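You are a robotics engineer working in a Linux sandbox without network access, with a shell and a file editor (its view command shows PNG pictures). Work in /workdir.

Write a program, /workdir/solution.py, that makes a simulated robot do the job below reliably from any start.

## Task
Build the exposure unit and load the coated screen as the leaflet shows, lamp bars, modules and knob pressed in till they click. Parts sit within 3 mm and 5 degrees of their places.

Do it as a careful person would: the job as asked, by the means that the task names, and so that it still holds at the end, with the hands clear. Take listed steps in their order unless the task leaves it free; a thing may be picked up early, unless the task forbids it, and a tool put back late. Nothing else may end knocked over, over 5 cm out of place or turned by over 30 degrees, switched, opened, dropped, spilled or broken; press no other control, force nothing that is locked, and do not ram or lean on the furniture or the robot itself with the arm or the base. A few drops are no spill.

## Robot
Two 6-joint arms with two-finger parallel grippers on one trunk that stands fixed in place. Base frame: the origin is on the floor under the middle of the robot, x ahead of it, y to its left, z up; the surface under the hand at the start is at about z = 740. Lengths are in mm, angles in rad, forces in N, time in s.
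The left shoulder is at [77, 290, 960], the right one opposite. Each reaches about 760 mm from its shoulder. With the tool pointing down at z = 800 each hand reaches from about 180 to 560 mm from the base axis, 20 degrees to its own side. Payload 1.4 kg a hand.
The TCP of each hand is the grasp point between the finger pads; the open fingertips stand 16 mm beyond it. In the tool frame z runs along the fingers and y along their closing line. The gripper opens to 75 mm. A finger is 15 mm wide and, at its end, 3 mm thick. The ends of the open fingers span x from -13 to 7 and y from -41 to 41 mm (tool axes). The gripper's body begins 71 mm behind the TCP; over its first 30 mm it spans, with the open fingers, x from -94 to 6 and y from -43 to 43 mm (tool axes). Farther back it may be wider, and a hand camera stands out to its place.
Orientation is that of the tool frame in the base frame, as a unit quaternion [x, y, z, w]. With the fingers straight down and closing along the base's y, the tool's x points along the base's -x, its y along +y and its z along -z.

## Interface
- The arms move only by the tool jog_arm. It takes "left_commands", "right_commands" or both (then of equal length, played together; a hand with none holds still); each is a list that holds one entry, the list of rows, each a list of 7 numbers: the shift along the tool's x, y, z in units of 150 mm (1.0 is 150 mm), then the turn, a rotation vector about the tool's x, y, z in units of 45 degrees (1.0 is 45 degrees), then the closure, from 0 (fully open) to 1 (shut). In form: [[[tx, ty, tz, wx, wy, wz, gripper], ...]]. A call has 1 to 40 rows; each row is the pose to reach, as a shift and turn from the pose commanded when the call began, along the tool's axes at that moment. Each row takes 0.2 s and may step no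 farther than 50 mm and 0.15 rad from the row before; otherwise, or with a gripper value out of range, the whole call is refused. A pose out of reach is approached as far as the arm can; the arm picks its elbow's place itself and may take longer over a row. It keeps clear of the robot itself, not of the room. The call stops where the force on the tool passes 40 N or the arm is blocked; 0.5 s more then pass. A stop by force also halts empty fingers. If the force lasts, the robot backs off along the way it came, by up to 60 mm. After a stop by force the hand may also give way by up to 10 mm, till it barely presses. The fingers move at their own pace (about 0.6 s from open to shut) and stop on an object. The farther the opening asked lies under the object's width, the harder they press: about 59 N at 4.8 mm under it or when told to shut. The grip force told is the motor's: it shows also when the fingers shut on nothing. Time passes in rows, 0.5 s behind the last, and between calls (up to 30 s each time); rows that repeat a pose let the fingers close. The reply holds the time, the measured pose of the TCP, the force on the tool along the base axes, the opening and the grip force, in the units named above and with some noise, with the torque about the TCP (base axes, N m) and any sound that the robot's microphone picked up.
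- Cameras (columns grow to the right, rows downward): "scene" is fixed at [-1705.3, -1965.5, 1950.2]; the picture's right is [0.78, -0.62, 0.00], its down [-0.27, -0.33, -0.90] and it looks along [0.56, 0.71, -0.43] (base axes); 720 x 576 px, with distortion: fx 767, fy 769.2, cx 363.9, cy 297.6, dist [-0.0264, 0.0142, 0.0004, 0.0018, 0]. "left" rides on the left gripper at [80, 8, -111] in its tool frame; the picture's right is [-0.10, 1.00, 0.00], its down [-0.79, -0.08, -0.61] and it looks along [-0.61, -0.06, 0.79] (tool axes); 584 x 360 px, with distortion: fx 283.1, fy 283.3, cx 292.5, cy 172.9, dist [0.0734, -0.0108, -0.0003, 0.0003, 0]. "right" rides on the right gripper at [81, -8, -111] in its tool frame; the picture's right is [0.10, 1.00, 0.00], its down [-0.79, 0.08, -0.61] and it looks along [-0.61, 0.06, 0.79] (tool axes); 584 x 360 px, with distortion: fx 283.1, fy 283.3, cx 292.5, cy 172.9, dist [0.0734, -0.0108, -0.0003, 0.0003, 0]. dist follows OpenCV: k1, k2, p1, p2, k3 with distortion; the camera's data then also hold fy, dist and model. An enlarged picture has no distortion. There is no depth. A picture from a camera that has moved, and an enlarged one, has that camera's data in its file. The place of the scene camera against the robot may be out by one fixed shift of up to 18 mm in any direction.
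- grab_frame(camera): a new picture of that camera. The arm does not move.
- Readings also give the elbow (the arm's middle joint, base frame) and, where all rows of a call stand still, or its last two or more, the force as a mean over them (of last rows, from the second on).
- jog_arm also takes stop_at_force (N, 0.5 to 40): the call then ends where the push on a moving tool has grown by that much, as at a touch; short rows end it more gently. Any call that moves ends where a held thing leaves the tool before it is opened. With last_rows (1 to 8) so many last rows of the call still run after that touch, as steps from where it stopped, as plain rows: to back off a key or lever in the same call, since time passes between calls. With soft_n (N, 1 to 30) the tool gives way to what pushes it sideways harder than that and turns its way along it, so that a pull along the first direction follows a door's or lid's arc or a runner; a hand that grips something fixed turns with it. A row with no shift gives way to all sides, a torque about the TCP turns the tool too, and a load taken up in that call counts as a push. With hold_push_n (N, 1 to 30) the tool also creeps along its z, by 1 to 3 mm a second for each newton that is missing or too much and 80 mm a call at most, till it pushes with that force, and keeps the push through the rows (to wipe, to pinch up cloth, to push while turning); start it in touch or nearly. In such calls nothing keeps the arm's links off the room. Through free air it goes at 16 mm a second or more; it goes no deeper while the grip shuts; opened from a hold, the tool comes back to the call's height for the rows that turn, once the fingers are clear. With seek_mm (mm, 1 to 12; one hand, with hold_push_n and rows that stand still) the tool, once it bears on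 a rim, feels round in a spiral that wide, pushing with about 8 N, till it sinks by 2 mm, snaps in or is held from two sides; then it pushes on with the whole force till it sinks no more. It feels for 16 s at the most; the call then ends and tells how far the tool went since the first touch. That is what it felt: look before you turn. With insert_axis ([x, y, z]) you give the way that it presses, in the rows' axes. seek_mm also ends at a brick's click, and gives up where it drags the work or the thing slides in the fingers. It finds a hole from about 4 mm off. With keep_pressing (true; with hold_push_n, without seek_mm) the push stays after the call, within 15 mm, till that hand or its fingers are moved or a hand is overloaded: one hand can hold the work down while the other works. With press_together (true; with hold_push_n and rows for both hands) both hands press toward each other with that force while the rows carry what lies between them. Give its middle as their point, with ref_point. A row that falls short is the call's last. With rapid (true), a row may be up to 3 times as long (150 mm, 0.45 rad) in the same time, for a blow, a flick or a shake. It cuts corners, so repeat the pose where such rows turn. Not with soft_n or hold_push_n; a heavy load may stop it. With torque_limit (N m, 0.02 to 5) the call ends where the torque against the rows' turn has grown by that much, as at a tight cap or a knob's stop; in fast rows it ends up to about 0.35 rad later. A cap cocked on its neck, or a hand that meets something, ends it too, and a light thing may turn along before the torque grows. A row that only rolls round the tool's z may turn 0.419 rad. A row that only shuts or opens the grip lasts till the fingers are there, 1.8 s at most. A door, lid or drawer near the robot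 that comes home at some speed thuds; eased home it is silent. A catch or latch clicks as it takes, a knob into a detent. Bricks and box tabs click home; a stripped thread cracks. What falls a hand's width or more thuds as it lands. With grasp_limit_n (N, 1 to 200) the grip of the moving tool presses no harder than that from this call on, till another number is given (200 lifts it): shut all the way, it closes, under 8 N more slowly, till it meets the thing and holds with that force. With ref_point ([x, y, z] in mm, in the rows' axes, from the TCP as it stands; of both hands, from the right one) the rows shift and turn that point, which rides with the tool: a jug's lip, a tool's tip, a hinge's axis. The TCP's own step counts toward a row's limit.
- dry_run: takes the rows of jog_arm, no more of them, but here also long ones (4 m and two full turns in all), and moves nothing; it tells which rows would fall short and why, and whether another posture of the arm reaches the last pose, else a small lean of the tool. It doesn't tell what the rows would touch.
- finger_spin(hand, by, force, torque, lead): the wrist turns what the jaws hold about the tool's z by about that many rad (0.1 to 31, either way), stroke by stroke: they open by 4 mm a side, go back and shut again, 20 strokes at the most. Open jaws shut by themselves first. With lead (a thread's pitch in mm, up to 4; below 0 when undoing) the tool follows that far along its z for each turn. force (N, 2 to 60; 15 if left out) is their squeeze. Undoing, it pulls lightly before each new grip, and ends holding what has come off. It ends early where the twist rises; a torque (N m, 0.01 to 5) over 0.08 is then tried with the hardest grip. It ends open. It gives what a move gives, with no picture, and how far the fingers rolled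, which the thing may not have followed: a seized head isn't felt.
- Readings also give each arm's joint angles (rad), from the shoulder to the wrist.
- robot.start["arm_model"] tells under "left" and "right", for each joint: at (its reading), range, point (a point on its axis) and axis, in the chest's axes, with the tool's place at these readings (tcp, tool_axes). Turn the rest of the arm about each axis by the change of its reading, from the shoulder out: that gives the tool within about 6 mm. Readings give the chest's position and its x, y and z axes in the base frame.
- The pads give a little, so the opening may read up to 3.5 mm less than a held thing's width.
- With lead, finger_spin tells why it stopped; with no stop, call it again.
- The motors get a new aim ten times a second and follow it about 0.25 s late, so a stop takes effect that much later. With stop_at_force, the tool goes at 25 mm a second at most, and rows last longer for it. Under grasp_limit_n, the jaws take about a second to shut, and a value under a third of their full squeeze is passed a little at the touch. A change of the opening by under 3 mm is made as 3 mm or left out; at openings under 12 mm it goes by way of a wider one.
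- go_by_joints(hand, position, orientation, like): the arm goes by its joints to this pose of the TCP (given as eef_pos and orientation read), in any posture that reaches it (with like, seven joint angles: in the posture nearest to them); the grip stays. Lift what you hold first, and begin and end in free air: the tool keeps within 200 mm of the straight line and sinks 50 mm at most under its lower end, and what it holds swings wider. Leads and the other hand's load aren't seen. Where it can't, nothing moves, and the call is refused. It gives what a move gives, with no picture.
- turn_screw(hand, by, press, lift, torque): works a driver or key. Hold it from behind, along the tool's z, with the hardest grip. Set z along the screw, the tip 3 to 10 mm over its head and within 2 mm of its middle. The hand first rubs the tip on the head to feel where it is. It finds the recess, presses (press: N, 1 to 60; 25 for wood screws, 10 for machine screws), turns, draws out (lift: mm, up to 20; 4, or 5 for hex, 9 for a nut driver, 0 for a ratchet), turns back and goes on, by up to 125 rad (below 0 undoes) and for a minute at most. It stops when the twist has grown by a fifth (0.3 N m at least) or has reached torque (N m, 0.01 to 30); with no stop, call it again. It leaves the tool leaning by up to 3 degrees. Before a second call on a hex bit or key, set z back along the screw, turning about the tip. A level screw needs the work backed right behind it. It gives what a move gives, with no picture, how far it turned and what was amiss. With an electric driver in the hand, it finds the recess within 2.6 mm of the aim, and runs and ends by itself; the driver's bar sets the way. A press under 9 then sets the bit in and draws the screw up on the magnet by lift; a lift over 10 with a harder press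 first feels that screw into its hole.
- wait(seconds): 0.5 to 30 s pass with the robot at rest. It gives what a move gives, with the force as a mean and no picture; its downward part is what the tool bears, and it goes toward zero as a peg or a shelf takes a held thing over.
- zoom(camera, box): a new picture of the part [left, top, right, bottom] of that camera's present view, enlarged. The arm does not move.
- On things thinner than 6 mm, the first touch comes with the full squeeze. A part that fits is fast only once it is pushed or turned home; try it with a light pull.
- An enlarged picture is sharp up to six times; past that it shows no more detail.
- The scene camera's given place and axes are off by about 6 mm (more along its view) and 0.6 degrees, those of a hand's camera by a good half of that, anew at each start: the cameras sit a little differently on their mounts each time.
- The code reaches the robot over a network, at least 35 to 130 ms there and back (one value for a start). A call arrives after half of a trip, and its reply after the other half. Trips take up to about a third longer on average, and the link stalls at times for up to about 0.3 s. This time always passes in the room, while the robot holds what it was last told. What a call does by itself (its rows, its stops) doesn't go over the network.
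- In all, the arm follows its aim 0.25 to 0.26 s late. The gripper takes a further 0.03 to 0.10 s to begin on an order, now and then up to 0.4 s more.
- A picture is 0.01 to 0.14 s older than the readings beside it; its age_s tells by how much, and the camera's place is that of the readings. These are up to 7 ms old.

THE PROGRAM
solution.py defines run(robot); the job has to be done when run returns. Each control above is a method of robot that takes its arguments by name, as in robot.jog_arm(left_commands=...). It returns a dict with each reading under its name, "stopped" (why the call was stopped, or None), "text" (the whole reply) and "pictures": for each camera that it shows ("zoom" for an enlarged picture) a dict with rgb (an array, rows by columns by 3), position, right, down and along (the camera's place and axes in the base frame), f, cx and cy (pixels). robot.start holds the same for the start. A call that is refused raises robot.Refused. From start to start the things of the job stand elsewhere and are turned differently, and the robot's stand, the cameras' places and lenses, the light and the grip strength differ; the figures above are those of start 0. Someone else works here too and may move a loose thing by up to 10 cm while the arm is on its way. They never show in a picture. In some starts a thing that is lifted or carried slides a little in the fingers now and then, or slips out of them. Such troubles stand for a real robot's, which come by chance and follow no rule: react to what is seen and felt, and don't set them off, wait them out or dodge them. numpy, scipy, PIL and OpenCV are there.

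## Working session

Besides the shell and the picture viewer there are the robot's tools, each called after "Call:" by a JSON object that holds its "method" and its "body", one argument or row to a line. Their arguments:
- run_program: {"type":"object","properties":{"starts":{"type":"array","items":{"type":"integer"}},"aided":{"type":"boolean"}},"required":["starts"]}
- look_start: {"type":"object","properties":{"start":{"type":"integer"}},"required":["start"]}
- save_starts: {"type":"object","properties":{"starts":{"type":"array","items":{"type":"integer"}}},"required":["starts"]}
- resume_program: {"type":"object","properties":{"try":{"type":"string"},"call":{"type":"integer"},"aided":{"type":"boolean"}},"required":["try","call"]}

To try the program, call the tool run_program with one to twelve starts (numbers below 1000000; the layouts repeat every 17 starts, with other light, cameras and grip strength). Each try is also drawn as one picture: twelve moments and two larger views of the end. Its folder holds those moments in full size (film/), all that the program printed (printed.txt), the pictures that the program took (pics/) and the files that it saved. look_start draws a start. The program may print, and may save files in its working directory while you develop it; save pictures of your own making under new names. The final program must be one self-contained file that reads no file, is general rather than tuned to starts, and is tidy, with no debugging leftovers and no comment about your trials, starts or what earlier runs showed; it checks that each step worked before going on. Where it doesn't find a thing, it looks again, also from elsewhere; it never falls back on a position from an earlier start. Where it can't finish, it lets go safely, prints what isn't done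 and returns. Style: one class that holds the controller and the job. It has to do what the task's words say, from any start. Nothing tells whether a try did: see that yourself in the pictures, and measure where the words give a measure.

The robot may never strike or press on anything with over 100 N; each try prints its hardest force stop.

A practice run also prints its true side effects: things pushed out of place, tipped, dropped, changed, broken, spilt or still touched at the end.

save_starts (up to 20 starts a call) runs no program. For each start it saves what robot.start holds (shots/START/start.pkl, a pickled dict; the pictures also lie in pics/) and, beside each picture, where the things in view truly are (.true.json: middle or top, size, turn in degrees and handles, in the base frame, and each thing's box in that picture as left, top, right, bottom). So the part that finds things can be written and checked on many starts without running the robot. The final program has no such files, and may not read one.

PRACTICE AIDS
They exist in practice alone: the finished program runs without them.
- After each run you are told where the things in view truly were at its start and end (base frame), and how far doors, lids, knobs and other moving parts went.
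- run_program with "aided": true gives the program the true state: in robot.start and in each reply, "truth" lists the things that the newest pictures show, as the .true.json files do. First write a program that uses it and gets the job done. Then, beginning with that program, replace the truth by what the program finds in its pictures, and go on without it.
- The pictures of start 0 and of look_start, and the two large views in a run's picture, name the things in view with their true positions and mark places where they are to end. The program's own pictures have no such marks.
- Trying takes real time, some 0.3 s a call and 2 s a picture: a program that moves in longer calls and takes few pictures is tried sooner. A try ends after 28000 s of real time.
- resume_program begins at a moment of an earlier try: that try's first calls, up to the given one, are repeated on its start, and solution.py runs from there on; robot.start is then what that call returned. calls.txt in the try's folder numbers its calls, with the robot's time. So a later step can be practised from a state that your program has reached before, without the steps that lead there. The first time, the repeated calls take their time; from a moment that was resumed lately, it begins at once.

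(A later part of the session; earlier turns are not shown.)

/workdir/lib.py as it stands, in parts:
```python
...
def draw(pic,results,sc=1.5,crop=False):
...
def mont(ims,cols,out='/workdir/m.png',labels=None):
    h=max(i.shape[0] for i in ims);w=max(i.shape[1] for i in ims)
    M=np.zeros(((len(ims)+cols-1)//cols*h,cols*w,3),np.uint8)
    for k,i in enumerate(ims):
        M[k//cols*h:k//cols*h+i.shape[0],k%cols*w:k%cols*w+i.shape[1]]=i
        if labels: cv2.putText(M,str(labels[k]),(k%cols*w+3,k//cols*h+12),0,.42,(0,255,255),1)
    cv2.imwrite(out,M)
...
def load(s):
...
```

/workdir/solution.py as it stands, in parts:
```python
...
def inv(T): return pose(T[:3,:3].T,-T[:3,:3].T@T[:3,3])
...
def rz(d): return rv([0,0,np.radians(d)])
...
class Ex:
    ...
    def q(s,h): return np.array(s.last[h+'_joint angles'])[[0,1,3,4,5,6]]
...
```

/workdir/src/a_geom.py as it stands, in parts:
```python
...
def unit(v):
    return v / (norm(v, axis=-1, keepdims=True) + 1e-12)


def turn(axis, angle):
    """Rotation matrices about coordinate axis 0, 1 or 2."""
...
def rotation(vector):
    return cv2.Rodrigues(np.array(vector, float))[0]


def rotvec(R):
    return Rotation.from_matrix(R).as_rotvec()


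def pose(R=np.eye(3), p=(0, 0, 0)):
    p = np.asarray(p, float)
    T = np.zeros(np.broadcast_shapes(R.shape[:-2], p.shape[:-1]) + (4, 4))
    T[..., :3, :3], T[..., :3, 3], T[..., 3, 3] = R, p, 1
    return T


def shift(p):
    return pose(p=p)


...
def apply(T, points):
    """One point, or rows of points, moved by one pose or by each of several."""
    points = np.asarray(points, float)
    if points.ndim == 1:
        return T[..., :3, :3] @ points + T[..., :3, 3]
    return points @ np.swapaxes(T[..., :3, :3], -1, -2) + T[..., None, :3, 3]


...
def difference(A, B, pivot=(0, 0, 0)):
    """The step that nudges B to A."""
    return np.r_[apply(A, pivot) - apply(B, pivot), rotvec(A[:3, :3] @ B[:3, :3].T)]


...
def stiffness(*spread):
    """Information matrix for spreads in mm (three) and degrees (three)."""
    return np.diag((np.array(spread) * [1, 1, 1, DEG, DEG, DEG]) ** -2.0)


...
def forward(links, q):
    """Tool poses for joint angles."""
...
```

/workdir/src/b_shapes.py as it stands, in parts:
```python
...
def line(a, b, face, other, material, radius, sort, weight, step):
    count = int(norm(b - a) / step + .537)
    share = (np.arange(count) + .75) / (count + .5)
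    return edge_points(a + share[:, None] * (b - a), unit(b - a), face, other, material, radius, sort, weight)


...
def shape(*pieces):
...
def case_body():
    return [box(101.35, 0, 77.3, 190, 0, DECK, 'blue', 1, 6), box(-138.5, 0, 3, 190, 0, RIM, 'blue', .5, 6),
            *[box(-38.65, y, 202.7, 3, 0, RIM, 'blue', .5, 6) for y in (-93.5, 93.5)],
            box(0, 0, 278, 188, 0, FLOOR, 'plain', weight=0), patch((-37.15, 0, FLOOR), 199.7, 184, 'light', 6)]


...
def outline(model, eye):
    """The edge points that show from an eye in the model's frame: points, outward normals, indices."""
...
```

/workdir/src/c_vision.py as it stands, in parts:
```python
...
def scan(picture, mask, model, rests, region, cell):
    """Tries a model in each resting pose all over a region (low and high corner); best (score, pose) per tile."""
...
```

```bash
cd /workdir && cat > t2.py <<'E'
from lib import *
body=shape(*case_body())
for s in map(int,sys.argv[1:]):
    st,arms,P=load(s);c=[t for t in st['truth'] if 'case' in t['name']][0];O=[]
    for i,p in enumerate(P):
        R=scan(p,p.mask,body,pose(rz(c['yaw']+np.arange(-8,9,4.))),np.array(c['centre'][:2])+np.array([[-59,-59],[59,59]]),6)
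        F=[fit([(p,p.mask,inv(p.T))],SHAPES['case'],T,stiffness(30,30,30,6,6,10),(10,7,5,3,2,1.2,.7)) for sc,T in R[:1]]
        if F and F[0].score>.8 and F[0].share>.28:
            f=fit([(p,p.mask,inv(p.T))],SHAPES['case'],F[0].T,stiffness(30,30,30,6,6,10),(1,.5,.4))
            O.append(dict(i=i,h=p.hand,q=p.q,rel=inv(p.T)@f.T,H=f.information,kind=p.kind))
    pickle.dump((arms,c,O),open(f'tmp/obs{s}.pkl','wb'));print(s,len(O))
E
python3 t2.py 0 1 5 6 7 & python3 t2.py 9 13 14 15 16; wait
cat > t3.py <<'E'
from lib import *
def bent(links,q,x):
    pitch=np.cumsum(q[...,1:4],-1);T=forward(links,q)
    out=lambda P:((P-links.base)*(turn(2,q[...,0])@X)).sum(-1)
    elbow=links.upper*np.sin(pitch[...,0]);wrist=elbow+(turn(1,pitch[...,1])@links.fore)[...,0];hand=out(apply(T,[-30,0,-110]))-links.shoulder
    d=np.zeros(q.shape)
    d[...,1]=x[12]*(elbow+wrist+hand)/800;d[...,2]=x[13]*(wrist+hand-2*elbow)/550;d[...,3]=x[14]*(hand-wrist)/100
    return q+x[:6]*DEG+d*DEG+x[15:21]*DEG*q+x[21:27]*DEG*q*q
def cam(a,q,x): return forward(a.links,bent(a.links,q,x))@a.mount@pose(rotation(x[9:12]*DEG),x[6:9])
def solve(arms,c,O,sd,floor=(.6,.6,.6,.12,.12,.12)):
    N=27;ce=SHAPES['case'].centre
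    G={}
    for h in HANDS:
        o=[k for k in O if k['h']==h]
        G[h]=(np.array([k['q'] for k in o]),np.array([k['rel'] for k in o]),np.array([np.linalg.cholesky(np.linalg.inv(np.linalg.inv(k['H'])+np.linalg.inv(stiffness(*floor)))).T for k in o]))
    def err(x):
        C=pose(rz(x[2]),[x[0],x[1],TABLE]);E=[]
        for n,h in enumerate(HANDS):
            W=cam(arms[h],G[h][0],x[3+N*n:3+N*n+N])@G[h][1]
            E.append(np.c_[apply(W,ce)-apply(C,ce),rotvec(W[:,:3,:3]@C[:3,:3].T)])
        return E
    def res(x): return np.r_[np.concatenate([(G[h][2]@e[...,None]).ravel() for h,e in zip(HANDS,err(x))]),x[3:]/np.tile(sd,2)]
    x=least_squares(res,np.r_[c['centre'][:2],c['yaw'],np.zeros(2*N)],x_scale=np.r_[1,1,1,sd,sd]).x
    return x,np.vstack(err(x))
e=1e-3
SD={'plain':[1.7]*5+[e]+[3,3,7,.4,.4,.4]+[e]*15,'sag':[1.7]*5+[e]+[3,3,7,.4,.4,.4]+[1,1,1]+[e]*12,'gain':[1.7]*5+[e]+[3,3,7,.4,.4,.4]+[1,1,1]+[.5]*6+[e]*6,'quad':[1.7]*5+[e]+[3,3,7,.4,.4,.4]+[1,1,1]+[.5]*6+[.3]*6}
if __name__=='__main__':
  for name,sd in SD.items():
    A=[];XX=[]
    for s in (0,1,5,6,7,9,13,14,15,16):
        arms,c,O=pickle.load(open(f'tmp/obs{s}.pkl','rb'))
        x,E=solve(arms,c,O,np.array(sd));A.append(np.r_[x[:3]-[*c['centre'][:2],c['yaw']],E.std(0)*[1,1,1,57,57,57]]);XX+=[x[3:30],x[30:]]
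    print(name,np.sqrt(np.mean(np.square(A),0)));print(' mean',np.mean(XX,0));print(' sd',np.std(XX,0))
E
python3 t3.py
```

```text
0 24
1 23
5 24
6 24
7 24
9 23
13 23
14 22
15 23
16 24
plain [ 8.12 10.71  1.41  1.31  1.28  1.06  0.3   0.25  0.18]
 mean [ 0.44  0.42  0.07  0.72  0.01  0.   -2.64  0.53 -2.09 -0.41  0.51 -0.62  0.    0.    0.   -0.    0.   -0.   -0.    0.   -0.   -0.    0.    0.    0.   -0.    0.  ]
 sd [1.34 0.45 0.56 1.73 1.53 0.   4.24 1.79 4.9  0.18 0.85 1.2  0.   0.   0.   0.   0.   0.   0.   0.   0.   0.   0.   0.   0.   0.   0.  ]
sag [ 8.6  10.31  1.37  0.96  1.06  1.1   0.28  0.18  0.15]
 mean [ 0.48 -0.72  0.38  0.61 -0.02  0.   -2.65  0.05 -0.16 -0.25  0.54 -0.65  0.54  0.1   0.56 -0.    0.   -0.   -0.   -0.   -0.    0.    0.    0.   -0.   -0.    0.  ]
 sd [1.29 0.47 0.82 1.79 1.52 0.   4.24 1.74 4.73 0.18 0.85 1.21 0.16 0.72 0.26 0.   0.   0.   0.   0.   0.   0.   0.   0.   0.   0.   0.  ]
gain [ 8.44 10.1   1.37  0.88  1.    1.07  0.27  0.18  0.15]
 mean [ 0.41 -0.7   0.17  0.56 -0.03  0.   -2.65 -0.14  0.15 -0.26  0.54 -0.66  0.4   0.36  0.41 -0.02  0.09 -0.06 -0.15 -0.09 -0.01 -0.    0.    0.   -0.   -0.    0.  ]
 sd [1.28 0.41 0.79 1.81 1.52 0.   4.26 1.7  4.67 0.18 0.85 1.2  0.26 0.57 0.38 0.19 0.23 0.24 0.34 0.21 0.05 0.   0.   0.   0.   0.   0.  ]
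quad [ 8.29 10.35  1.4   0.85  0.96  1.07  0.27  0.17  0.14]
 mean [ 0.41 -0.64  0.1   0.56 -0.02  0.   -2.64 -0.02  0.03 -0.25  0.55 -0.66  0.42  0.36  0.37  0.08  0.08 -0.06 -0.17 -0.11 -0.01 -0.1  -0.    0.03 -0.02  0.02  0.01]
 sd [1.31 0.38 0.76 1.79 1.52 0.   4.25 1.74 4.6  0.17 0.84 1.19 0.24 0.54 0.41 0.28 0.15 0.21 0.28 0.19 0.05 0.18 0.13 0.16 0.16 0.25 0.05]
```

```bash
cd /workdir && sed -i 's/\[1.7\]\*5+\[e\]/[1.7]*6/g' t3.py && sed -i "s/^    print(name,/    if name=='sag':print(np.array(A))\n    print(name,/" t3.py && python3 t3.py
```

```text
plain [ 8.05 10.75  1.43  1.33  1.28  1.04  0.3   0.24  0.18]
 mean [ 0.45  0.43  0.05  0.72  0.01  0.83 -0.95  0.53 -2.06 -0.4   0.03  0.01  0.    0.    0.   -0.    0.   -0.   -0.    0.   -0.   -0.    0.    0.    0.   -0.    0.  ]
 sd [1.35 0.46 0.57 1.73 1.53 1.46 2.01 1.79 4.91 0.18 0.16 0.17 0.   0.   0.   0.   0.   0.   0.   0.   0.   0.   0.   0.   0.   0.   0.  ]
[[ -0.77  -8.88  -1.68   1.15   0.8    0.92   0.24   0.18   0.14]
 [ -7.63  13.46   2.08   1.15   1.13   0.62   0.2    0.2    0.18]
 [-16.16  14.85   1.39   0.59   1.22   1.45   0.18   0.2    0.16]
 [  0.07  -2.92  -0.17   0.88   1.09   0.82   0.21   0.15   0.16]
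 [ -6.58   4.48   0.96   0.7    1.3    1.46   0.22   0.22   0.16]
 [-10.84   7.08   0.37   0.94   1.15   0.79   0.23   0.18   0.12]
 [ -3.23  -8.79  -0.73   0.7    0.9    1.33   0.49   0.16   0.21]
 [ -5.6   21.12   2.79   1.45   0.61   1.34   0.31   0.18   0.14]
 [-13.74  -0.53  -0.48   0.96   1.06   1.14   0.38   0.18   0.15]
 [  0.87   2.57   0.85   0.64   1.02   0.58   0.21   0.15   0.13]]
sag [ 8.44 10.44  1.39  0.95  1.05  1.09  0.28  0.18  0.16]
 mean [ 0.5  -0.67  0.34  0.63 -0.01  0.88 -0.87 -0.01 -0.08 -0.24  0.03  0.    0.53  0.06  0.6  -0.    0.   -0.   -0.   -0.   -0.    0.    0.    0.   -0.    0.    0.  ]
 sd [1.3  0.51 0.82 1.79 1.52 1.48 1.93 1.71 4.77 0.18 0.16 0.17 0.17 0.72 0.29 0.   0.   0.   0.   0.   0.   0.   0.   0.   0.   0.   0.  ]
gain [ 8.26 10.15  1.39  0.87  0.98  1.07  0.27  0.17  0.15]
 mean [ 0.41 -0.62  0.12  0.58 -0.01  0.89 -0.87 -0.17  0.19 -0.25  0.03  0.    0.38  0.33  0.43 -0.03  0.1  -0.06 -0.16 -0.08 -0.01 -0.    0.    0.   -0.   -0.    0.  ]
 sd [1.28 0.44 0.79 1.8  1.52 1.48 1.93 1.67 4.69 0.17 0.16 0.17 0.25 0.55 0.41 0.19 0.22 0.23 0.34 0.2  0.05 0.   0.   0.   0.   0.   0.  ]
quad [ 8.14 10.38  1.41  0.84  0.94  1.06  0.27  0.17  0.14]
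 mean [ 0.4  -0.57  0.07  0.57 -0.01  0.91 -0.84 -0.05  0.06 -0.24  0.03 -0.    0.39  0.32  0.39  0.09  0.08 -0.06 -0.18 -0.1  -0.01 -0.12  0.    0.03 -0.01  0.02  0.  ]
 sd [1.32 0.42 0.75 1.79 1.52 1.48 1.93 1.71 4.62 0.17 0.16 0.17 0.23 0.52 0.43 0.3  0.14 0.21 0.27 0.19 0.05 0.18 0.12 0.17 0.16 0.26 0.05]
```

```bash
cd /workdir && cat > t4.py <<'E'
from lib import *
ce=SHAPES['case'].centre
def frames(L,q):
    F=[shift(L.base)];F.append(F[-1]@pose(turn(2,q[0]))@shift(L.shoulder*X));F.append(F[-1]@pose(turn(1,q[1]))@shift(L.upper*Z));F.append(F[-1]@pose(turn(1,q[2]))@shift(L.fore))
    F.append(F[-1]@pose(turn(1,q[3]))@shift(-L.drop*Z));F.append(F[-1]@pose(turn(0,q[4])));return F
AX=[2,1,1,1,0,2]
def basis(a,q,P):
    F=frames(a.links,q);T=forward(a.links,q);F.append(T@a.mount);B={}
    rot=lambda f,k:np.r_[np.cross(f[:3,k],P-f[:3,3]),f[:3,k]]*DEG
    for i,f in enumerate(F):
        for k in range(3): B[f't{i}{"xyz"[k]}']=np.r_[f[:3,k],0,0,0];B[f'r{i}{"xyz"[k]}']=rot(f,k)
    ms=[(2,F[2][:3,3],1.2),(3,F[3][:3,3],1.),(6,apply(T,[-30,0,-110]),1.)]
    for i in range(6):
        r=rot(F[i],AX[i]);B[f'gain{i}']=r*q[i]
        tq=sum(m*np.cross(p-F[i][:3,3],-Z)@F[i][:3,AX[i]] for j,p,m in ms if j>i)/100
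        B[f'sag{i}']=r*tq
        for k in(1,2,4):B[f'sin{i}_{k}']=r*np.sin(k*q[i]);B[f'cos{i}_{k}']=r*np.cos(k*q[i])
    return B
def gather():
  S=[]
  for s in (0,1,5,6,7,9,13,14,15,16):
    arms,c,O=pickle.load(open(f'tmp/obs{s}.pkl','rb'));C=pose(rz(c['yaw']),[*c['centre'][:2],TABLE])
    for h in HANDS:
        a=arms[h];o=[k for k in O if k['h']==h];Q=np.array([k['q'] for k in o]);rel=np.array([k['rel'] for k in o])
        def err(x):
            W=forward(a.links,Q+x*DEG)@a.mount@rel
            return np.c_[apply(C,ce)-apply(W,ce),rotvec(C[:3,:3]@W[:,:3,:3].transpose(0,2,1))]
        x=least_squares(lambda x:np.r_[(err(x)*[1,1,1,300,300,300]).ravel()/2,x/1.5],np.zeros(6)).x
        E=err(x);J=[];N=[]
        for k,q in zip(o,Q):
            B=basis(a,q+x*DEG,apply(C,ce));B['caseyaw']=np.r_[0,0,0,0,0,DEG];B['casez']=np.r_[0,0,1,0,0,0];J.append(np.array(list(B.values())).T);N.append(np.linalg.inv(k['H']))
        names=list(B);J=np.array(J);ji=[names.index(f'r{i}{"xyz"[AX[i]]}') for i in range(6)]
        S.append((J,E+J[:,:,ji]@x,np.array(N),s,h,o))
  return S,names,ji
if __name__=='__main__':
  from scipy.linalg import block_diag
  S,names,ji=gather()
  v=np.ones(len(names));jn=np.ones(6)*.01;vs=1
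  for it in range(60):
    num=0;den=0;n2=0;d2=0;n3=0;d3=0;M=[]
    for J,E,N,*_ in S:
        A=J.reshape(-1,len(names));K=(A*v)@A.T+block_diag(*[n*vs+(j[:,ji]*jn)@j[:,ji].T for n,j in zip(N,J)]);Ki=np.linalg.inv(K);al=Ki@E.ravel()
        num+=(A.T@al)**2;den+=((Ki@A)*A).sum(0);M.append(v*(A.T@al))
        D=block_diag(*J[:,:,ji]);n2+=((D.T@al)**2).reshape(-1,6).sum(0);d2+=((Ki@D)*D).sum(0).reshape(-1,6).sum(0)
        D=block_diag(*N);n3+=al@D@al;d3+=(Ki*D).sum()
    v*=(num+1e-12)/(den+1e-9);jn*=n2/d2;vs*=n3/d3
  print('joint noise',np.sqrt(jn),'vision scale',vs**.5)
  for n,a,m in zip(names,np.sqrt(v),np.mean(M,0)):
    if a>.04: print(n,'%.2f mean %.2f'%(a,m))
E
python3 t4.py
```

```text
joint noise [0.11 0.03 0.   0.05 0.02 0.  ] vision scale 0.6732551292140676
t0x 9.43 mean 4.21
r0x 0.20 mean -0.00
t0y 3.53 mean -0.54
r0y 0.84 mean -0.80
t0z 0.69 mean -0.05
t1x 1.73 mean -0.64
r1x 0.11 mean 0.05
r1y 0.49 mean 0.34
t1z 0.69 mean -0.05
r1z 0.54 mean 0.07
t2x 0.06 mean 0.00
r2y 0.23 mean 0.07
t2z 0.74 mean -0.35
r2z 0.06 mean 0.01
t3x 0.82 mean 0.09
r3y 2.02 mean 0.67
t4x 0.46 mean -0.05
r4x 1.13 mean -0.02
t5x 0.46 mean -0.05
r5x 1.13 mean -0.02
t5y 0.16 mean -0.02
r5z 1.62 mean 0.79
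t6x 2.26 mean -0.77
r6x 0.20 mean -0.12
t6y 1.70 mean -0.02
r6y 0.13 mean 0.01
t6z 4.76 mean 0.39
r6z 0.31 mean 0.03
sin0_4 0.05 mean 0.02
sag3 0.57 mean 0.55
sin3_2 0.06 mean -0.01
sag4 0.79 mean 0.71
sin4_4 0.06 mean -0.03
sag5 0.72 mean 0.38
caseyaw 0.13 mean 0.00
casez 0.69 mean -0.05
```

```bash
cd /workdir && cat >> t4.py <<'E'
  sel=['t0x','t0y','t0z','r0x','r0y','r1z','r1y','r2y','r3y','r4x','r5z','sag3','sag4','sag5','t6x','t6y','t6z'];print(sel)
  for m,s in zip(M,S): print(s[3],s[4][0],m[[names.index(k) for k in sel]])
E
python3 t4.py | tail -21; python3 - <<'E'
import pickle,sys
sys.path.insert(0,'/workdir')
from lib import *
for s in (0,1,5,15):
    arms,c,O=pickle.load(open(f'/workdir/tmp/obs{s}.pkl','rb'))
    for h in arms: L=arms[h].links;print(s,L.base,L.shoulder,L.upper,L.fore,L.drop,L.wrist,arms[h].mount[:3,3])
print(L.range)
E
```

```text
['t0x', 't0y', 't0z', 'r0x', 'r0y', 'r1z', 'r1y', 'r2y', 'r3y', 'r4x', 'r5z', 'sag3', 'sag4', 'sag5', 't6x', 't6y', 't6z']
0 l [-8.47 -1.96  0.07  0.1  -0.68 -0.29  0.12 -0.19 -2.45  0.21 -0.73  0.54  0.68  0.44  0.57  0.63  1.04]
0 r [10.86 -4.61 -0.14 -0.27 -0.72 -0.53  0.01  0.18  2.34  1.11  0.33  0.6   0.89  0.48  0.54  2.48  4.7 ]
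1 l [16.08  4.32 -0.15  0.03 -0.71 -0.07  0.34  0.13  3.34 -0.46  1.37  0.67  0.54  0.45 -3.83 -0.44 -3.94]
1 r [ -4.48  -0.65   0.21  -0.16  -0.32  -0.33  -0.11   0.27  -1.33   0.23   0.08   0.35   0.42   0.05   0.56  -0.33 -11.68]
5 l [16.33 -2.3  -0.16 -0.21 -0.68 -0.04  0.37  0.15  3.45  0.65  2.07  0.71  0.73  0.28 -4.75  1.21  0.86]
5 r [ 3.94 -6.07 -0.09 -0.03 -1.08 -0.15  0.8  -0.03 -0.01  0.88  1.4   0.56  0.43  0.56 -3.32 -0.33  1.43]
6 l [-1.74  0.26 -0.06  0.11 -0.74  0.53  0.31 -0.19 -0.19 -0.67  0.2   0.47  0.66  1.15  1.71 -2.46 -5.88]
6 r [ 0.15  2.51  0.23  0.1  -0.3   0.99 -0.02  0.08 -0.5  -1.6   0.85  0.49  0.94 -0.1   1.07  1.11  8.37]
7 l [ 5.5   3.78 -0.07  0.17 -0.9   0.9   0.55  0.14  0.76 -1.67  0.22  0.6   0.82  0.24  0.75 -1.85  4.34]
7 r [-0.08 -0.75  0.06  0.04 -1.14  0.    0.67 -0.11  0.22  0.17  3.3   0.53  0.81  0.82 -1.32  1.07  5.02]
9 l [10.6  -4.94 -0.32  0.05 -0.59  0.41  0.26 -0.05  2.2   0.07 -1.22  0.71  0.84  0.66 -0.42 -2.91  1.63]
9 r [ 6.11 -5.34 -0.4  -0.02 -0.94  0.25  0.2   0.22  0.71  0.3  -0.32  0.37  0.81  0.33 -1.64 -1.03  4.59]
13 l [-2.11  0.77 -0.02  0.43 -1.21  0.05  0.51  0.2  -1.12 -0.52 -0.64  0.57  0.7   0.85 -1.16  1.23 -0.81]
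13 r [ 6.06  4.75 -0.54 -0.16 -1.09 -0.02  0.51  0.23  1.69 -0.78  4.14  0.58  0.68 -0.22 -4.03  0.24  4.81]
14 l [17.67  0.31 -0.29 -0.   -0.95  0.25  0.49  0.14  3.83 -0.14  0.51  0.58  0.71  0.08  2.35  0.73 -4.94]
14 r [-12.04  -2.64   0.06  -0.36  -0.79  -0.83   0.29  -0.15  -2.85   1.48   0.06   0.42   0.6   -0.08   1.42   0.28   1.47]
15 l [ 9.37 -3.68  0.24  0.26 -0.9   0.99  0.47  0.09  1.88 -0.56 -1.29  0.51  0.34  1.    0.08  2.81  0.81]
15 r [13.89 -0.39 -0.28 -0.16 -1.05  0.37  0.64  0.2   2.62  0.05  2.4   0.62  1.07 -0.18 -1.64 -3.32 -2.36]
16 l [ 2.6   1.39  0.34  0.04 -0.66 -0.86  0.25 -0.01 -0.02  0.89  1.47  0.6   0.71  0.51 -3.32  1.38  3.48]
16 r [-5.96  4.34  0.33  0.   -0.51 -0.23  0.08  0.16 -1.24 -0.03  1.58  0.45  0.84  0.23  1.07 -0.91 -5.23]
0 [ 59.9 300.1 960.2] 19.96997016667172 263.9867102918158 [244.97   0.    60.03] 73.99197714951288 [ -44.01    0.03 -166.38] [  80.52    8.4  -110.94]
0 [  59.9 -299.9  960.2] 20.0062436391267 264.04804257909655 [245.02   0.    59.93] 73.91791996297707 [ -43.97   -0.01 -166.32] [  81.48   -7.88 -111.35]
1 [ 60.2 300.1 960. ] 20.012391289933944 263.9572649728757 [245.08  -0.    60.  ] 73.94511522590687 [ -44.03    0.02 -166.35] [  79.66    8.3  -110.71]
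1 [  60.2 -299.9  960. ] 19.99838466633038 263.95883848420135 [244.99   0.    59.99] 73.98500763337324 [ -43.98    0.05 -166.24] [  79.19   -6.28 -110.13]
5 [ 60.1 300.  960.1] 20.02612724362657 264.0443488572663 [244.94   0.    59.98] 73.99902709157209 [ -44.01   -0.04 -166.34] [  80.24    8.32 -110.85]
5 [  60.1 -300.   960.1] 19.955184667245014 263.9684438645703 [245.02   0.    60.05] 73.996801685332 [ -43.96   -0.03 -166.26] [  81.29   -7.84 -111.27]
15 [ 60.  300.2 960. ] 19.95820626814168 264.00093949656934 [245.01  -0.    59.99] 73.93779418131089 [ -43.96   -0.03 -166.38] [  80.88    7.34 -110.81]
15 [  60.  -299.8  960. ] 19.962457863638747 264.0302407768172 [244.99   0.    59.9 ] 74.00720976641537 [ -44.06   -0.04 -166.25] [  80.45   -8.82 -111.7 ]
[[-2.58  3.02]
 [-1.54  2.06]
 [-1.54  1.48]
 [-3.11 -0.03]
 [-1.54  1.54]
 [-2.06  2.06]]
```

```bash
cd /workdir
python3 - <<'E'
from lib import *
ims=[]
for s in (1,7):
  st,arms,P=load(s)
  for h in HANDS:
    for lo,hi in((70,80),(30,40)):
        im=np.max([p.rgb for p in P if p.hand==h and lo<p.width<hi],0)[165:,70:510]
        ims.append(cv2.resize((255*(im/255)**.6).astype(np.uint8)[...,::-1],None,fx=2,fy=2,interpolation=cv2.INTER_CUBIC))
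mont(ims[:6],2)
E
```

```text
(no output)
```

View /workdir/m.png

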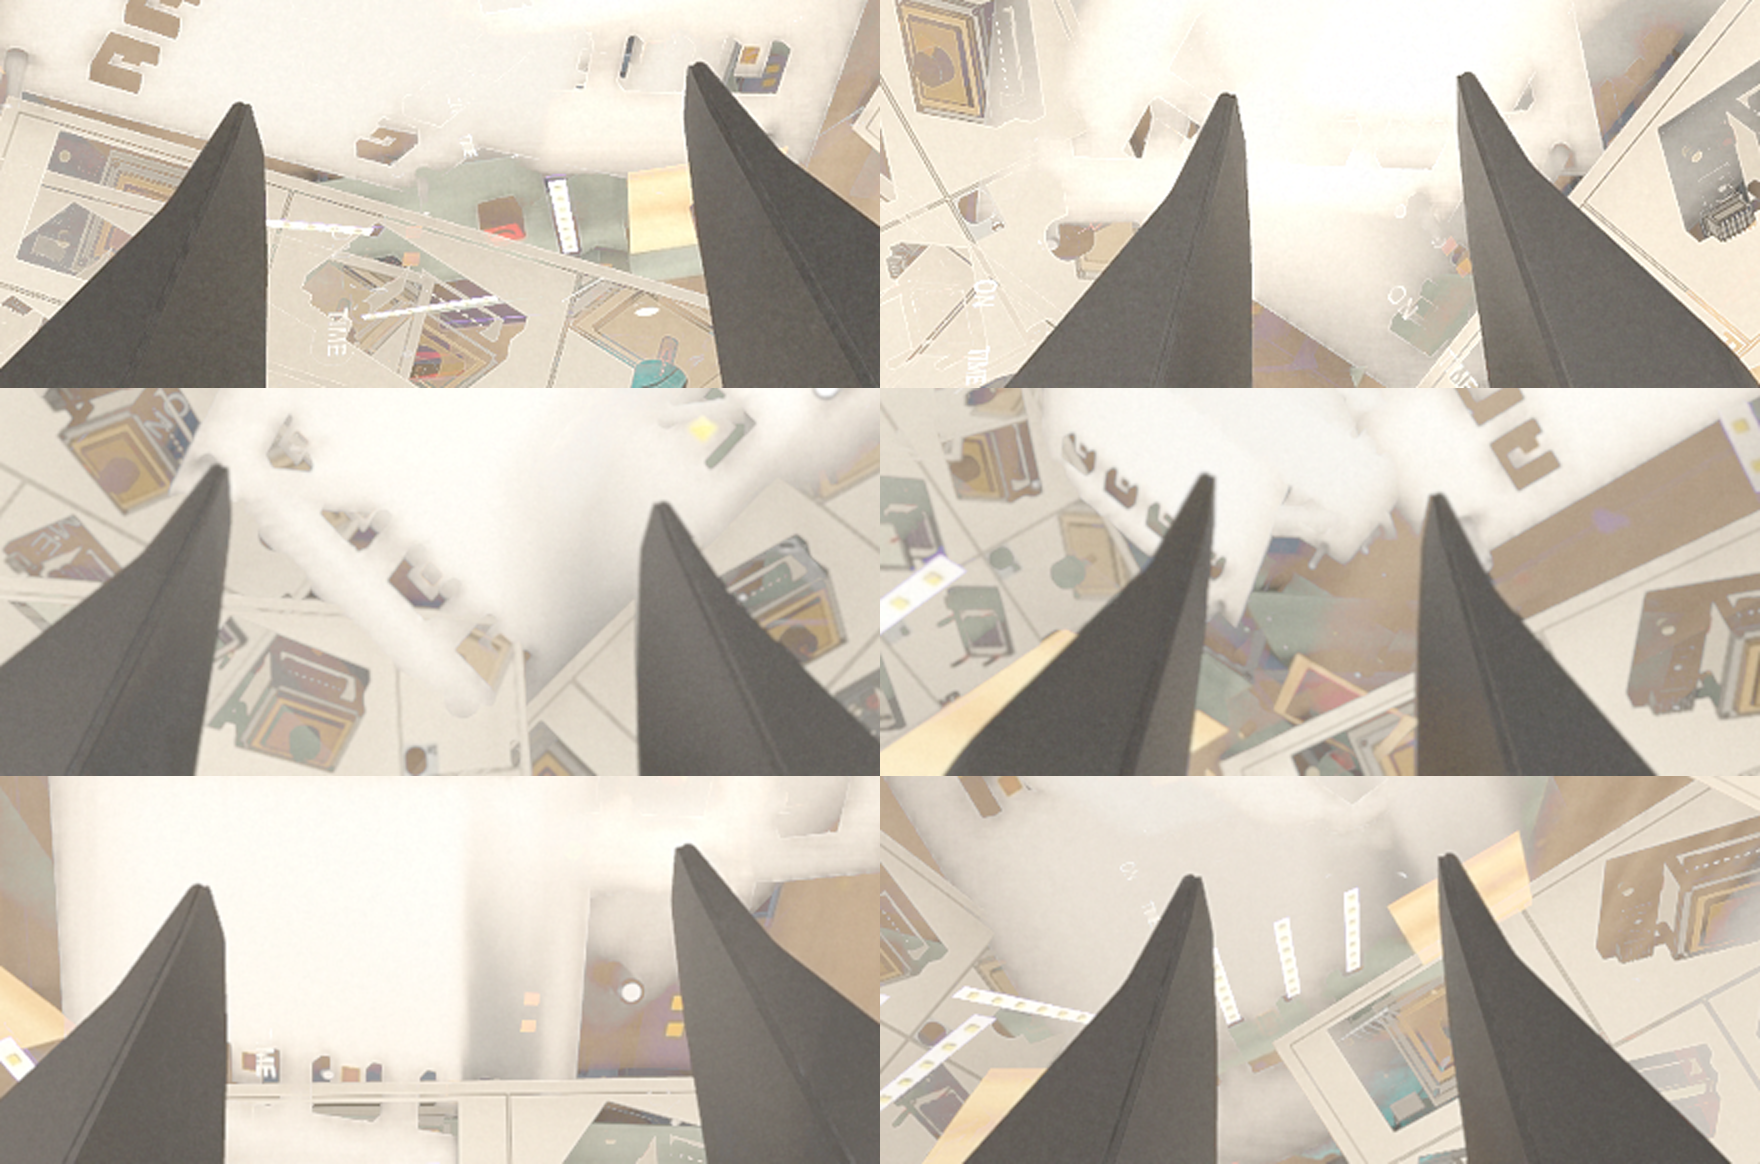

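```bash
cd /workdir && cat >> lib.py <<'E'
def refine(fn,P0,groups,sd,iters=5,blurs=(1,.6,.4),first=None):
    """groups: Record(views,T,prior,expected,arg). fn(P,arg)->shape"""
    P=np.array(P0,float);sd=np.broadcast_to(sd,P.shape)*1.
    for it in range(iters):
        H=np.diag(sd**-2);g=(P0-P)/sd**2;rs=[];cache={}
        for G in groups:
            if G.arg not in cache: cache[G.arg]=fn(P,G.arg),[fn(P+1e-3*e,G.arg) for e in np.eye(len(P))]
            M,dM=cache[G.arg];f=G.f=fit(G.views,M,G.T,G.prior,first if first and it<2 else blurs,G.expected);G.T=f.T
            A=G.prior.copy();B=0;b=G.prior@difference(G.expected,G.T,M.centre)
            for m in f.matches:
                eye=inv(m.A@f.T)[:3,3];p0,_,i0=outline(M,eye)
                def pts(N):
                    p,_,i=outline(N,eye);o=np.full((max(len(N.edges),len(M.edges)),3),np.nan);o[i]=p
                    return o[m.index] if len(N.edges)==len(M.edges) else o[m.index]*np.nan
                p0=pts(M);K=np.array([np.nan_to_num(((pts(N)-p0)*(m.pull@f.T[:3,:3])).sum(1)/1e-3) for N in dM]).T
                J=np.c_[m.pull,np.cross(apply(f.T,m.points)-apply(f.T,M.centre),m.pull)];w=m.found*m.weight/m.variance
                A+=(J.T*w)@J;B=B+(K.T*w)@J;b+=(J.T*w)@m.miss;H+=(K.T*w)@K;g+=(K.T*w)@m.miss;rs.append((np.sqrt(np.average(m.miss**2,weights=w+1e-9)),f.score))
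            if f.matches:H-=B@np.linalg.solve(A,B.T);g-=B@np.linalg.solve(A,b)
        d=np.linalg.solve(H,g);P+=d/max(1,np.abs(d).max()/3)
    print('rms,score',np.mean(rs,0));return P,np.sqrt(np.diag(np.linalg.inv(H)))
E
cat > t5.py <<'E'
from lib import *
def verts(P): return np.array([[P[0],0,-22],[P[1],0,P[2]],[P[3],0,15.5],[P[4],P[5],14],[P[6],P[7],P[8]],[P[9],P[10],-40]])
def fn(P,w):
    V=verts(P);pieces=[box(0,0,1,1,200,201,'plain',weight=0)];face=unit(np.array([.6,0,-.8]))
    for s in(-1,1):
        W=(V+[0,w/2,0])*[1,s,1]
        pieces+=[(line(a,b,face,s*unit(np.cross(b-a,face))*-1,'dark',0,MARKING,1,norm(b-a)/n),[]) for a,b,n in zip(W,W[1:],(12,7,2,10,10))]
    m=shape(*pieces);m.centre=np.zeros(3);return m
P0=np.array([-35,-10,12,3,4,2.5,5,7,-15,8,20.])
print(fn(P0,75).edges['other'][[0,-1]])
G=[]
for s in (0,1,5,6,7,9,13,14,15,16):
  st,arms,P=load(s)
  for h in HANDS:
    for lo,hi in((70,80),(30,40)):
        ps=[p for p in P if p.hand==h and lo<p.width<hi]
        G.append(Record(views=[(p,p.frame,inv(arms[h].mount)) for p in ps],T=np.eye(4),expected=np.eye(4),prior=stiffness(4,3,5,.3,.3,.3),arg=ps[0].width,s=s,h=h))
for g in G:
    M=fn(P0,g.arg);g.T=max([fit(g.views,M,shift(d),g.prior,(4,3,2,1),np.eye(4)) for d in([0,0,0],[-6,0,8],[6,0,-8])],key=lambda f:f.support).T
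P,sd=refine(fn,P0,G,3,8,first=(2,1.5,1));print(verts(P),sd)
for a,b in zip(G[::2],G[1::2]): print(a.s,a.h,a.arg,b.arg,difference(a.T,np.eye(4))*[1,1,1,57,57,57],difference(b.T,a.T)*[1,1,1,57,57,57],'%.2f %.2f'%(a.f.score,b.f.score))
mont([draw(g.views[0][0],[g.f]) for g in G[:4]],2)
E
time python3 t5.py
```

```text
[[-0.    1.    0.  ]
 [ 0.57  0.7   0.43]]
rms,score [0.47 0.92]
[[-31.96   0.   -22.  ]
 [ -6.34   0.    14.93]
 [  6.01   0.    15.5 ]
 [  7.67   2.13  14.  ]
 [  7.98   6.8  -13.37]
 [  8.84  17.08 -40.  ]] [0.58 0.58 0.17 0.57 0.57 0.04 0.58 0.08 0.26 0.61 0.27]
0 left 75.0 37.8 [ 1.78 -0.12 -1.17  0.32  0.41 -0.26] [ 0.98  0.12 -1.58  0.03 -0.37  0.03] 0.92 0.96
0 right 74.4 37.5 [ 5.82 -0.93 -2.3  -0.13  0.12  0.21] [ 0.63 -0.13 -0.86 -0.07 -0.25 -0.06] 0.91 0.95
1 left 74.6 37.4 [-3.73  4.19  2.78 -0.06  0.1  -0.18] [ 1.01  0.1  -1.46  0.03 -0.25  0.05] 0.94 0.94
1 right 74.2 37.4 [-7.31  1.16  4.93  0.12 -0.28  0.11] [ 1.14 -0.13 -1.73 -0.03 -0.26 -0.07] 0.92 0.93
5 left 75.1 38.1 [ 1.39  5.08  0.46  0.14  0.26 -0.31] [ 0.6   0.07 -0.92  0.05 -0.25  0.17] 0.91 0.86
5 right 74.7 37.7 [ 2.13  3.   -2.43 -0.03  0.13 -0.09] [ 0.87 -0.16 -1.23 -0.05 -0.25  0.02] 0.87 0.94
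6 left 75.0 38.0 [-5.7  -2.42  2.34  0.28  0.07 -0.02] [ 0.79  0.19 -1.11  0.04 -0.15  0.07] 0.96 0.93
6 right 74.4 37.4 [ 4.87 -2.21 -7.64  0.22  0.01 -0.13] [ 0.98 -0.1  -1.41 -0.05 -0.23  0.03] 0.91 0.93
7 left 75.0 38.1 [ 0.91 -0.51 -4.93  0.14  0.13  0.11] [ 0.37  0.11 -0.35  0.12 -0.2   0.14] 0.94 0.91
7 right 74.4 37.5 [ 3.95  1.08 -3.97 -0.05  0.33  0.13] [ 0.59 -0.12 -0.87 -0.01 -0.26 -0.11] 0.84 0.95
9 left 75.0 37.9 [-1.4   0.16 -3.38  0.47  0.03 -0.03] [ 0.89  0.09 -1.15  0.07 -0.31  0.  ] 0.87 0.90
9 right 74.6 37.7 [ 3.12  0.28 -3.84 -0.26  0.31  0.08] [ 0.41 -0.02 -0.51 -0.02 -0.28  0.12] 0.92 0.92
13 left 74.5 37.5 [-0.04  1.86 -0.08  0.02 -0.2   0.14] [ 1.07  0.15 -1.64  0.06 -0.31  0.06] 0.91 0.94
13 right 74.8 37.8 [ 3.65  4.75 -3.8  -0.24  0.12  0.17] [ 0.61 -0.21 -0.95 -0.08 -0.21 -0.11] 0.84 0.92
14 left 75.0 38.0 [-2.23 -2.95  4.36  0.13  0.07  0.14] [ 0.75  0.14 -1.08  0.1  -0.22 -0.07] 0.96 0.92
14 right 74.6 37.6 [ 1.62 -2.47 -2.55 -0.36  0.23  0.24] [ 0.74 -0.08 -0.9  -0.05 -0.2   0.04] 0.92 0.95
15 left 75.0 37.8 [ 3.15  0.4  -0.02 -0.16  0.07  0.08] [ 1.    0.14 -1.53  0.06 -0.26  0.08] 0.96 0.93
15 right 75.0 38.0 [-3.31  0.88 -0.84  0.04  0.27  0.04] [ 0.77 -0.08 -1.02 -0.07 -0.28  0.1 ] 0.93 0.87
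16 left 75.0 38.1 [ 3.05  3.37 -2.05 -0.03  0.15 -0.05] [ 0.5   0.06 -0.68  0.04 -0.25  0.11] 0.96 0.92
16 right 74.4 37.5 [-4.1  -2.21  2.51 -0.03  0.16 -0.18] [ 0.69 -0.12 -0.91 -0.07 -0.19 -0.05] 0.89 0.96
real	0m14.798s
user	0m13.390s
sys	0m0.728s
```

```bash
cd /workdir && sed -i 's/arg=ps\[0\].width/arg=75 if lo>50 else 37.5/; s/\[P\[0\],0,-22\],\[P\[1\],0,P\[2\]\],\[P\[3\],0,15.5\]/[P[0],P[11],-22],[P[1],P[11],P[2]],[P[3],P[11],15.5]/; s/^P0=.*/P0=np.array([-32,-7,15,6,7,2.3,7,7,-13,8,17.,0])/' t5.py && python3 t5.py
```

```text
[[-0.    1.    0.  ]
 [ 0.44  0.84  0.33]]
rms,score [0.46 0.92]
[[-32.55   0.42 -22.  ]
 [ -6.88   0.42  15.04]
 [  5.67   0.42  15.5 ]
 [  7.31   2.58  14.  ]
 [  7.61   7.33 -13.74]
 [  8.52  17.39 -40.  ]] [0.66 0.66 0.17 0.63 0.63 0.14 0.64 0.18 0.29 0.67 0.29 0.12]
0 left 75 37.5 [ 1.35 -0.22  0.19  0.33  0.39 -0.25] [ 0.77  0.1  -1.2   0.03 -0.36  0.03] 0.93 0.95
0 right 75 37.5 [ 4.87 -0.79  0.07 -0.13  0.14  0.22] [ 0.44 -0.12 -0.52 -0.07 -0.21 -0.05] 0.90 0.95
1 left 75 37.5 [-4.62  4.13  4.88 -0.05  0.11 -0.17] [ 0.44  0.06 -0.51 -0.01 -0.22 -0.04] 0.94 0.93
1 right 75 37.5 [-8.69  1.33  7.77  0.13 -0.24  0.11] [ 0.96 -0.12 -1.46 -0.02 -0.23 -0.11] 0.93 0.93
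5 left 75 37.5 [ 1.06  5.04  1.64  0.14  0.22 -0.31] [ 0.85  0.08 -1.34  0.06 -0.26  0.18] 0.90 0.86
5 right 75 37.5 [ 1.4   3.16 -0.57 -0.04  0.13 -0.08] [ 0.78 -0.15 -1.08 -0.05 -0.25 -0.03] 0.87 0.94
6 left 75 37.5 [-6.21 -2.53  3.73  0.3   0.05 -0.01] [ 0.96  0.21 -1.37  0.03 -0.19  0.08] 0.96 0.93
6 right 75 37.5 [ 3.96 -2.1  -5.4   0.23  0.04 -0.13] [ 0.6  -0.07 -0.73 -0.06 -0.2  -0.04] 0.91 0.93
7 left 75 37.5 [ 0.48 -0.61 -3.62  0.14  0.11  0.11] [ 0.7   0.15 -0.89  0.13 -0.24  0.16] 0.93 0.91
7 right 75 37.5 [ 2.99  1.24 -1.59 -0.06  0.36  0.13] [ 0.42 -0.1  -0.59  0.01 -0.26 -0.05] 0.83 0.94
9 left 75 37.5 [-1.87  0.08 -2.05  0.48  0.01 -0.02] [ 0.88  0.09 -1.12  0.09 -0.3   0.01] 0.87 0.90
9 right 75 37.5 [ 2.33  0.44 -1.88 -0.25  0.31  0.09] [ 0.38 -0.02 -0.42 -0.03 -0.27  0.08] 0.92 0.92
13 left 75 37.5 [-0.98  1.75  2.15  0.04 -0.16  0.15] [ 0.76  0.13 -1.11  0.06 -0.31  0.07] 0.92 0.95
13 right 75 37.5 [ 3.04  4.92 -2.13 -0.25  0.11  0.17] [ 0.59 -0.21 -0.92 -0.08 -0.2  -0.12] 0.84 0.92
14 left 75 37.5 [-2.69 -3.07  5.74  0.13  0.04  0.13] [ 0.91  0.16 -1.33  0.12 -0.23 -0.03] 0.96 0.92
14 right 75 37.5 [ 0.79 -2.37 -0.53 -0.36  0.24  0.24] [ 0.54 -0.06 -0.57 -0.07 -0.17 -0.02] 0.93 0.96
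15 left 75 37.5 [ 2.74  0.32  1.33 -0.15  0.05  0.08] [ 0.8   0.12 -1.16  0.05 -0.24  0.08] 0.97 0.93
15 right 75 37.5 [-3.79  0.98  0.51  0.03  0.24  0.03] [ 0.92 -0.09 -1.26 -0.06 -0.3   0.12] 0.93 0.88
16 left 75 37.5 [ 2.65  3.32 -0.74 -0.03  0.14 -0.04] [ 0.83  0.08 -1.24  0.05 -0.3   0.1 ] 0.95 0.92
16 right 75 37.5 [-5.21 -2.08  4.96 -0.02  0.17 -0.17] [ 0.51 -0.1  -0.62 -0.08 -0.16  0.02] 0.89 0.96
```

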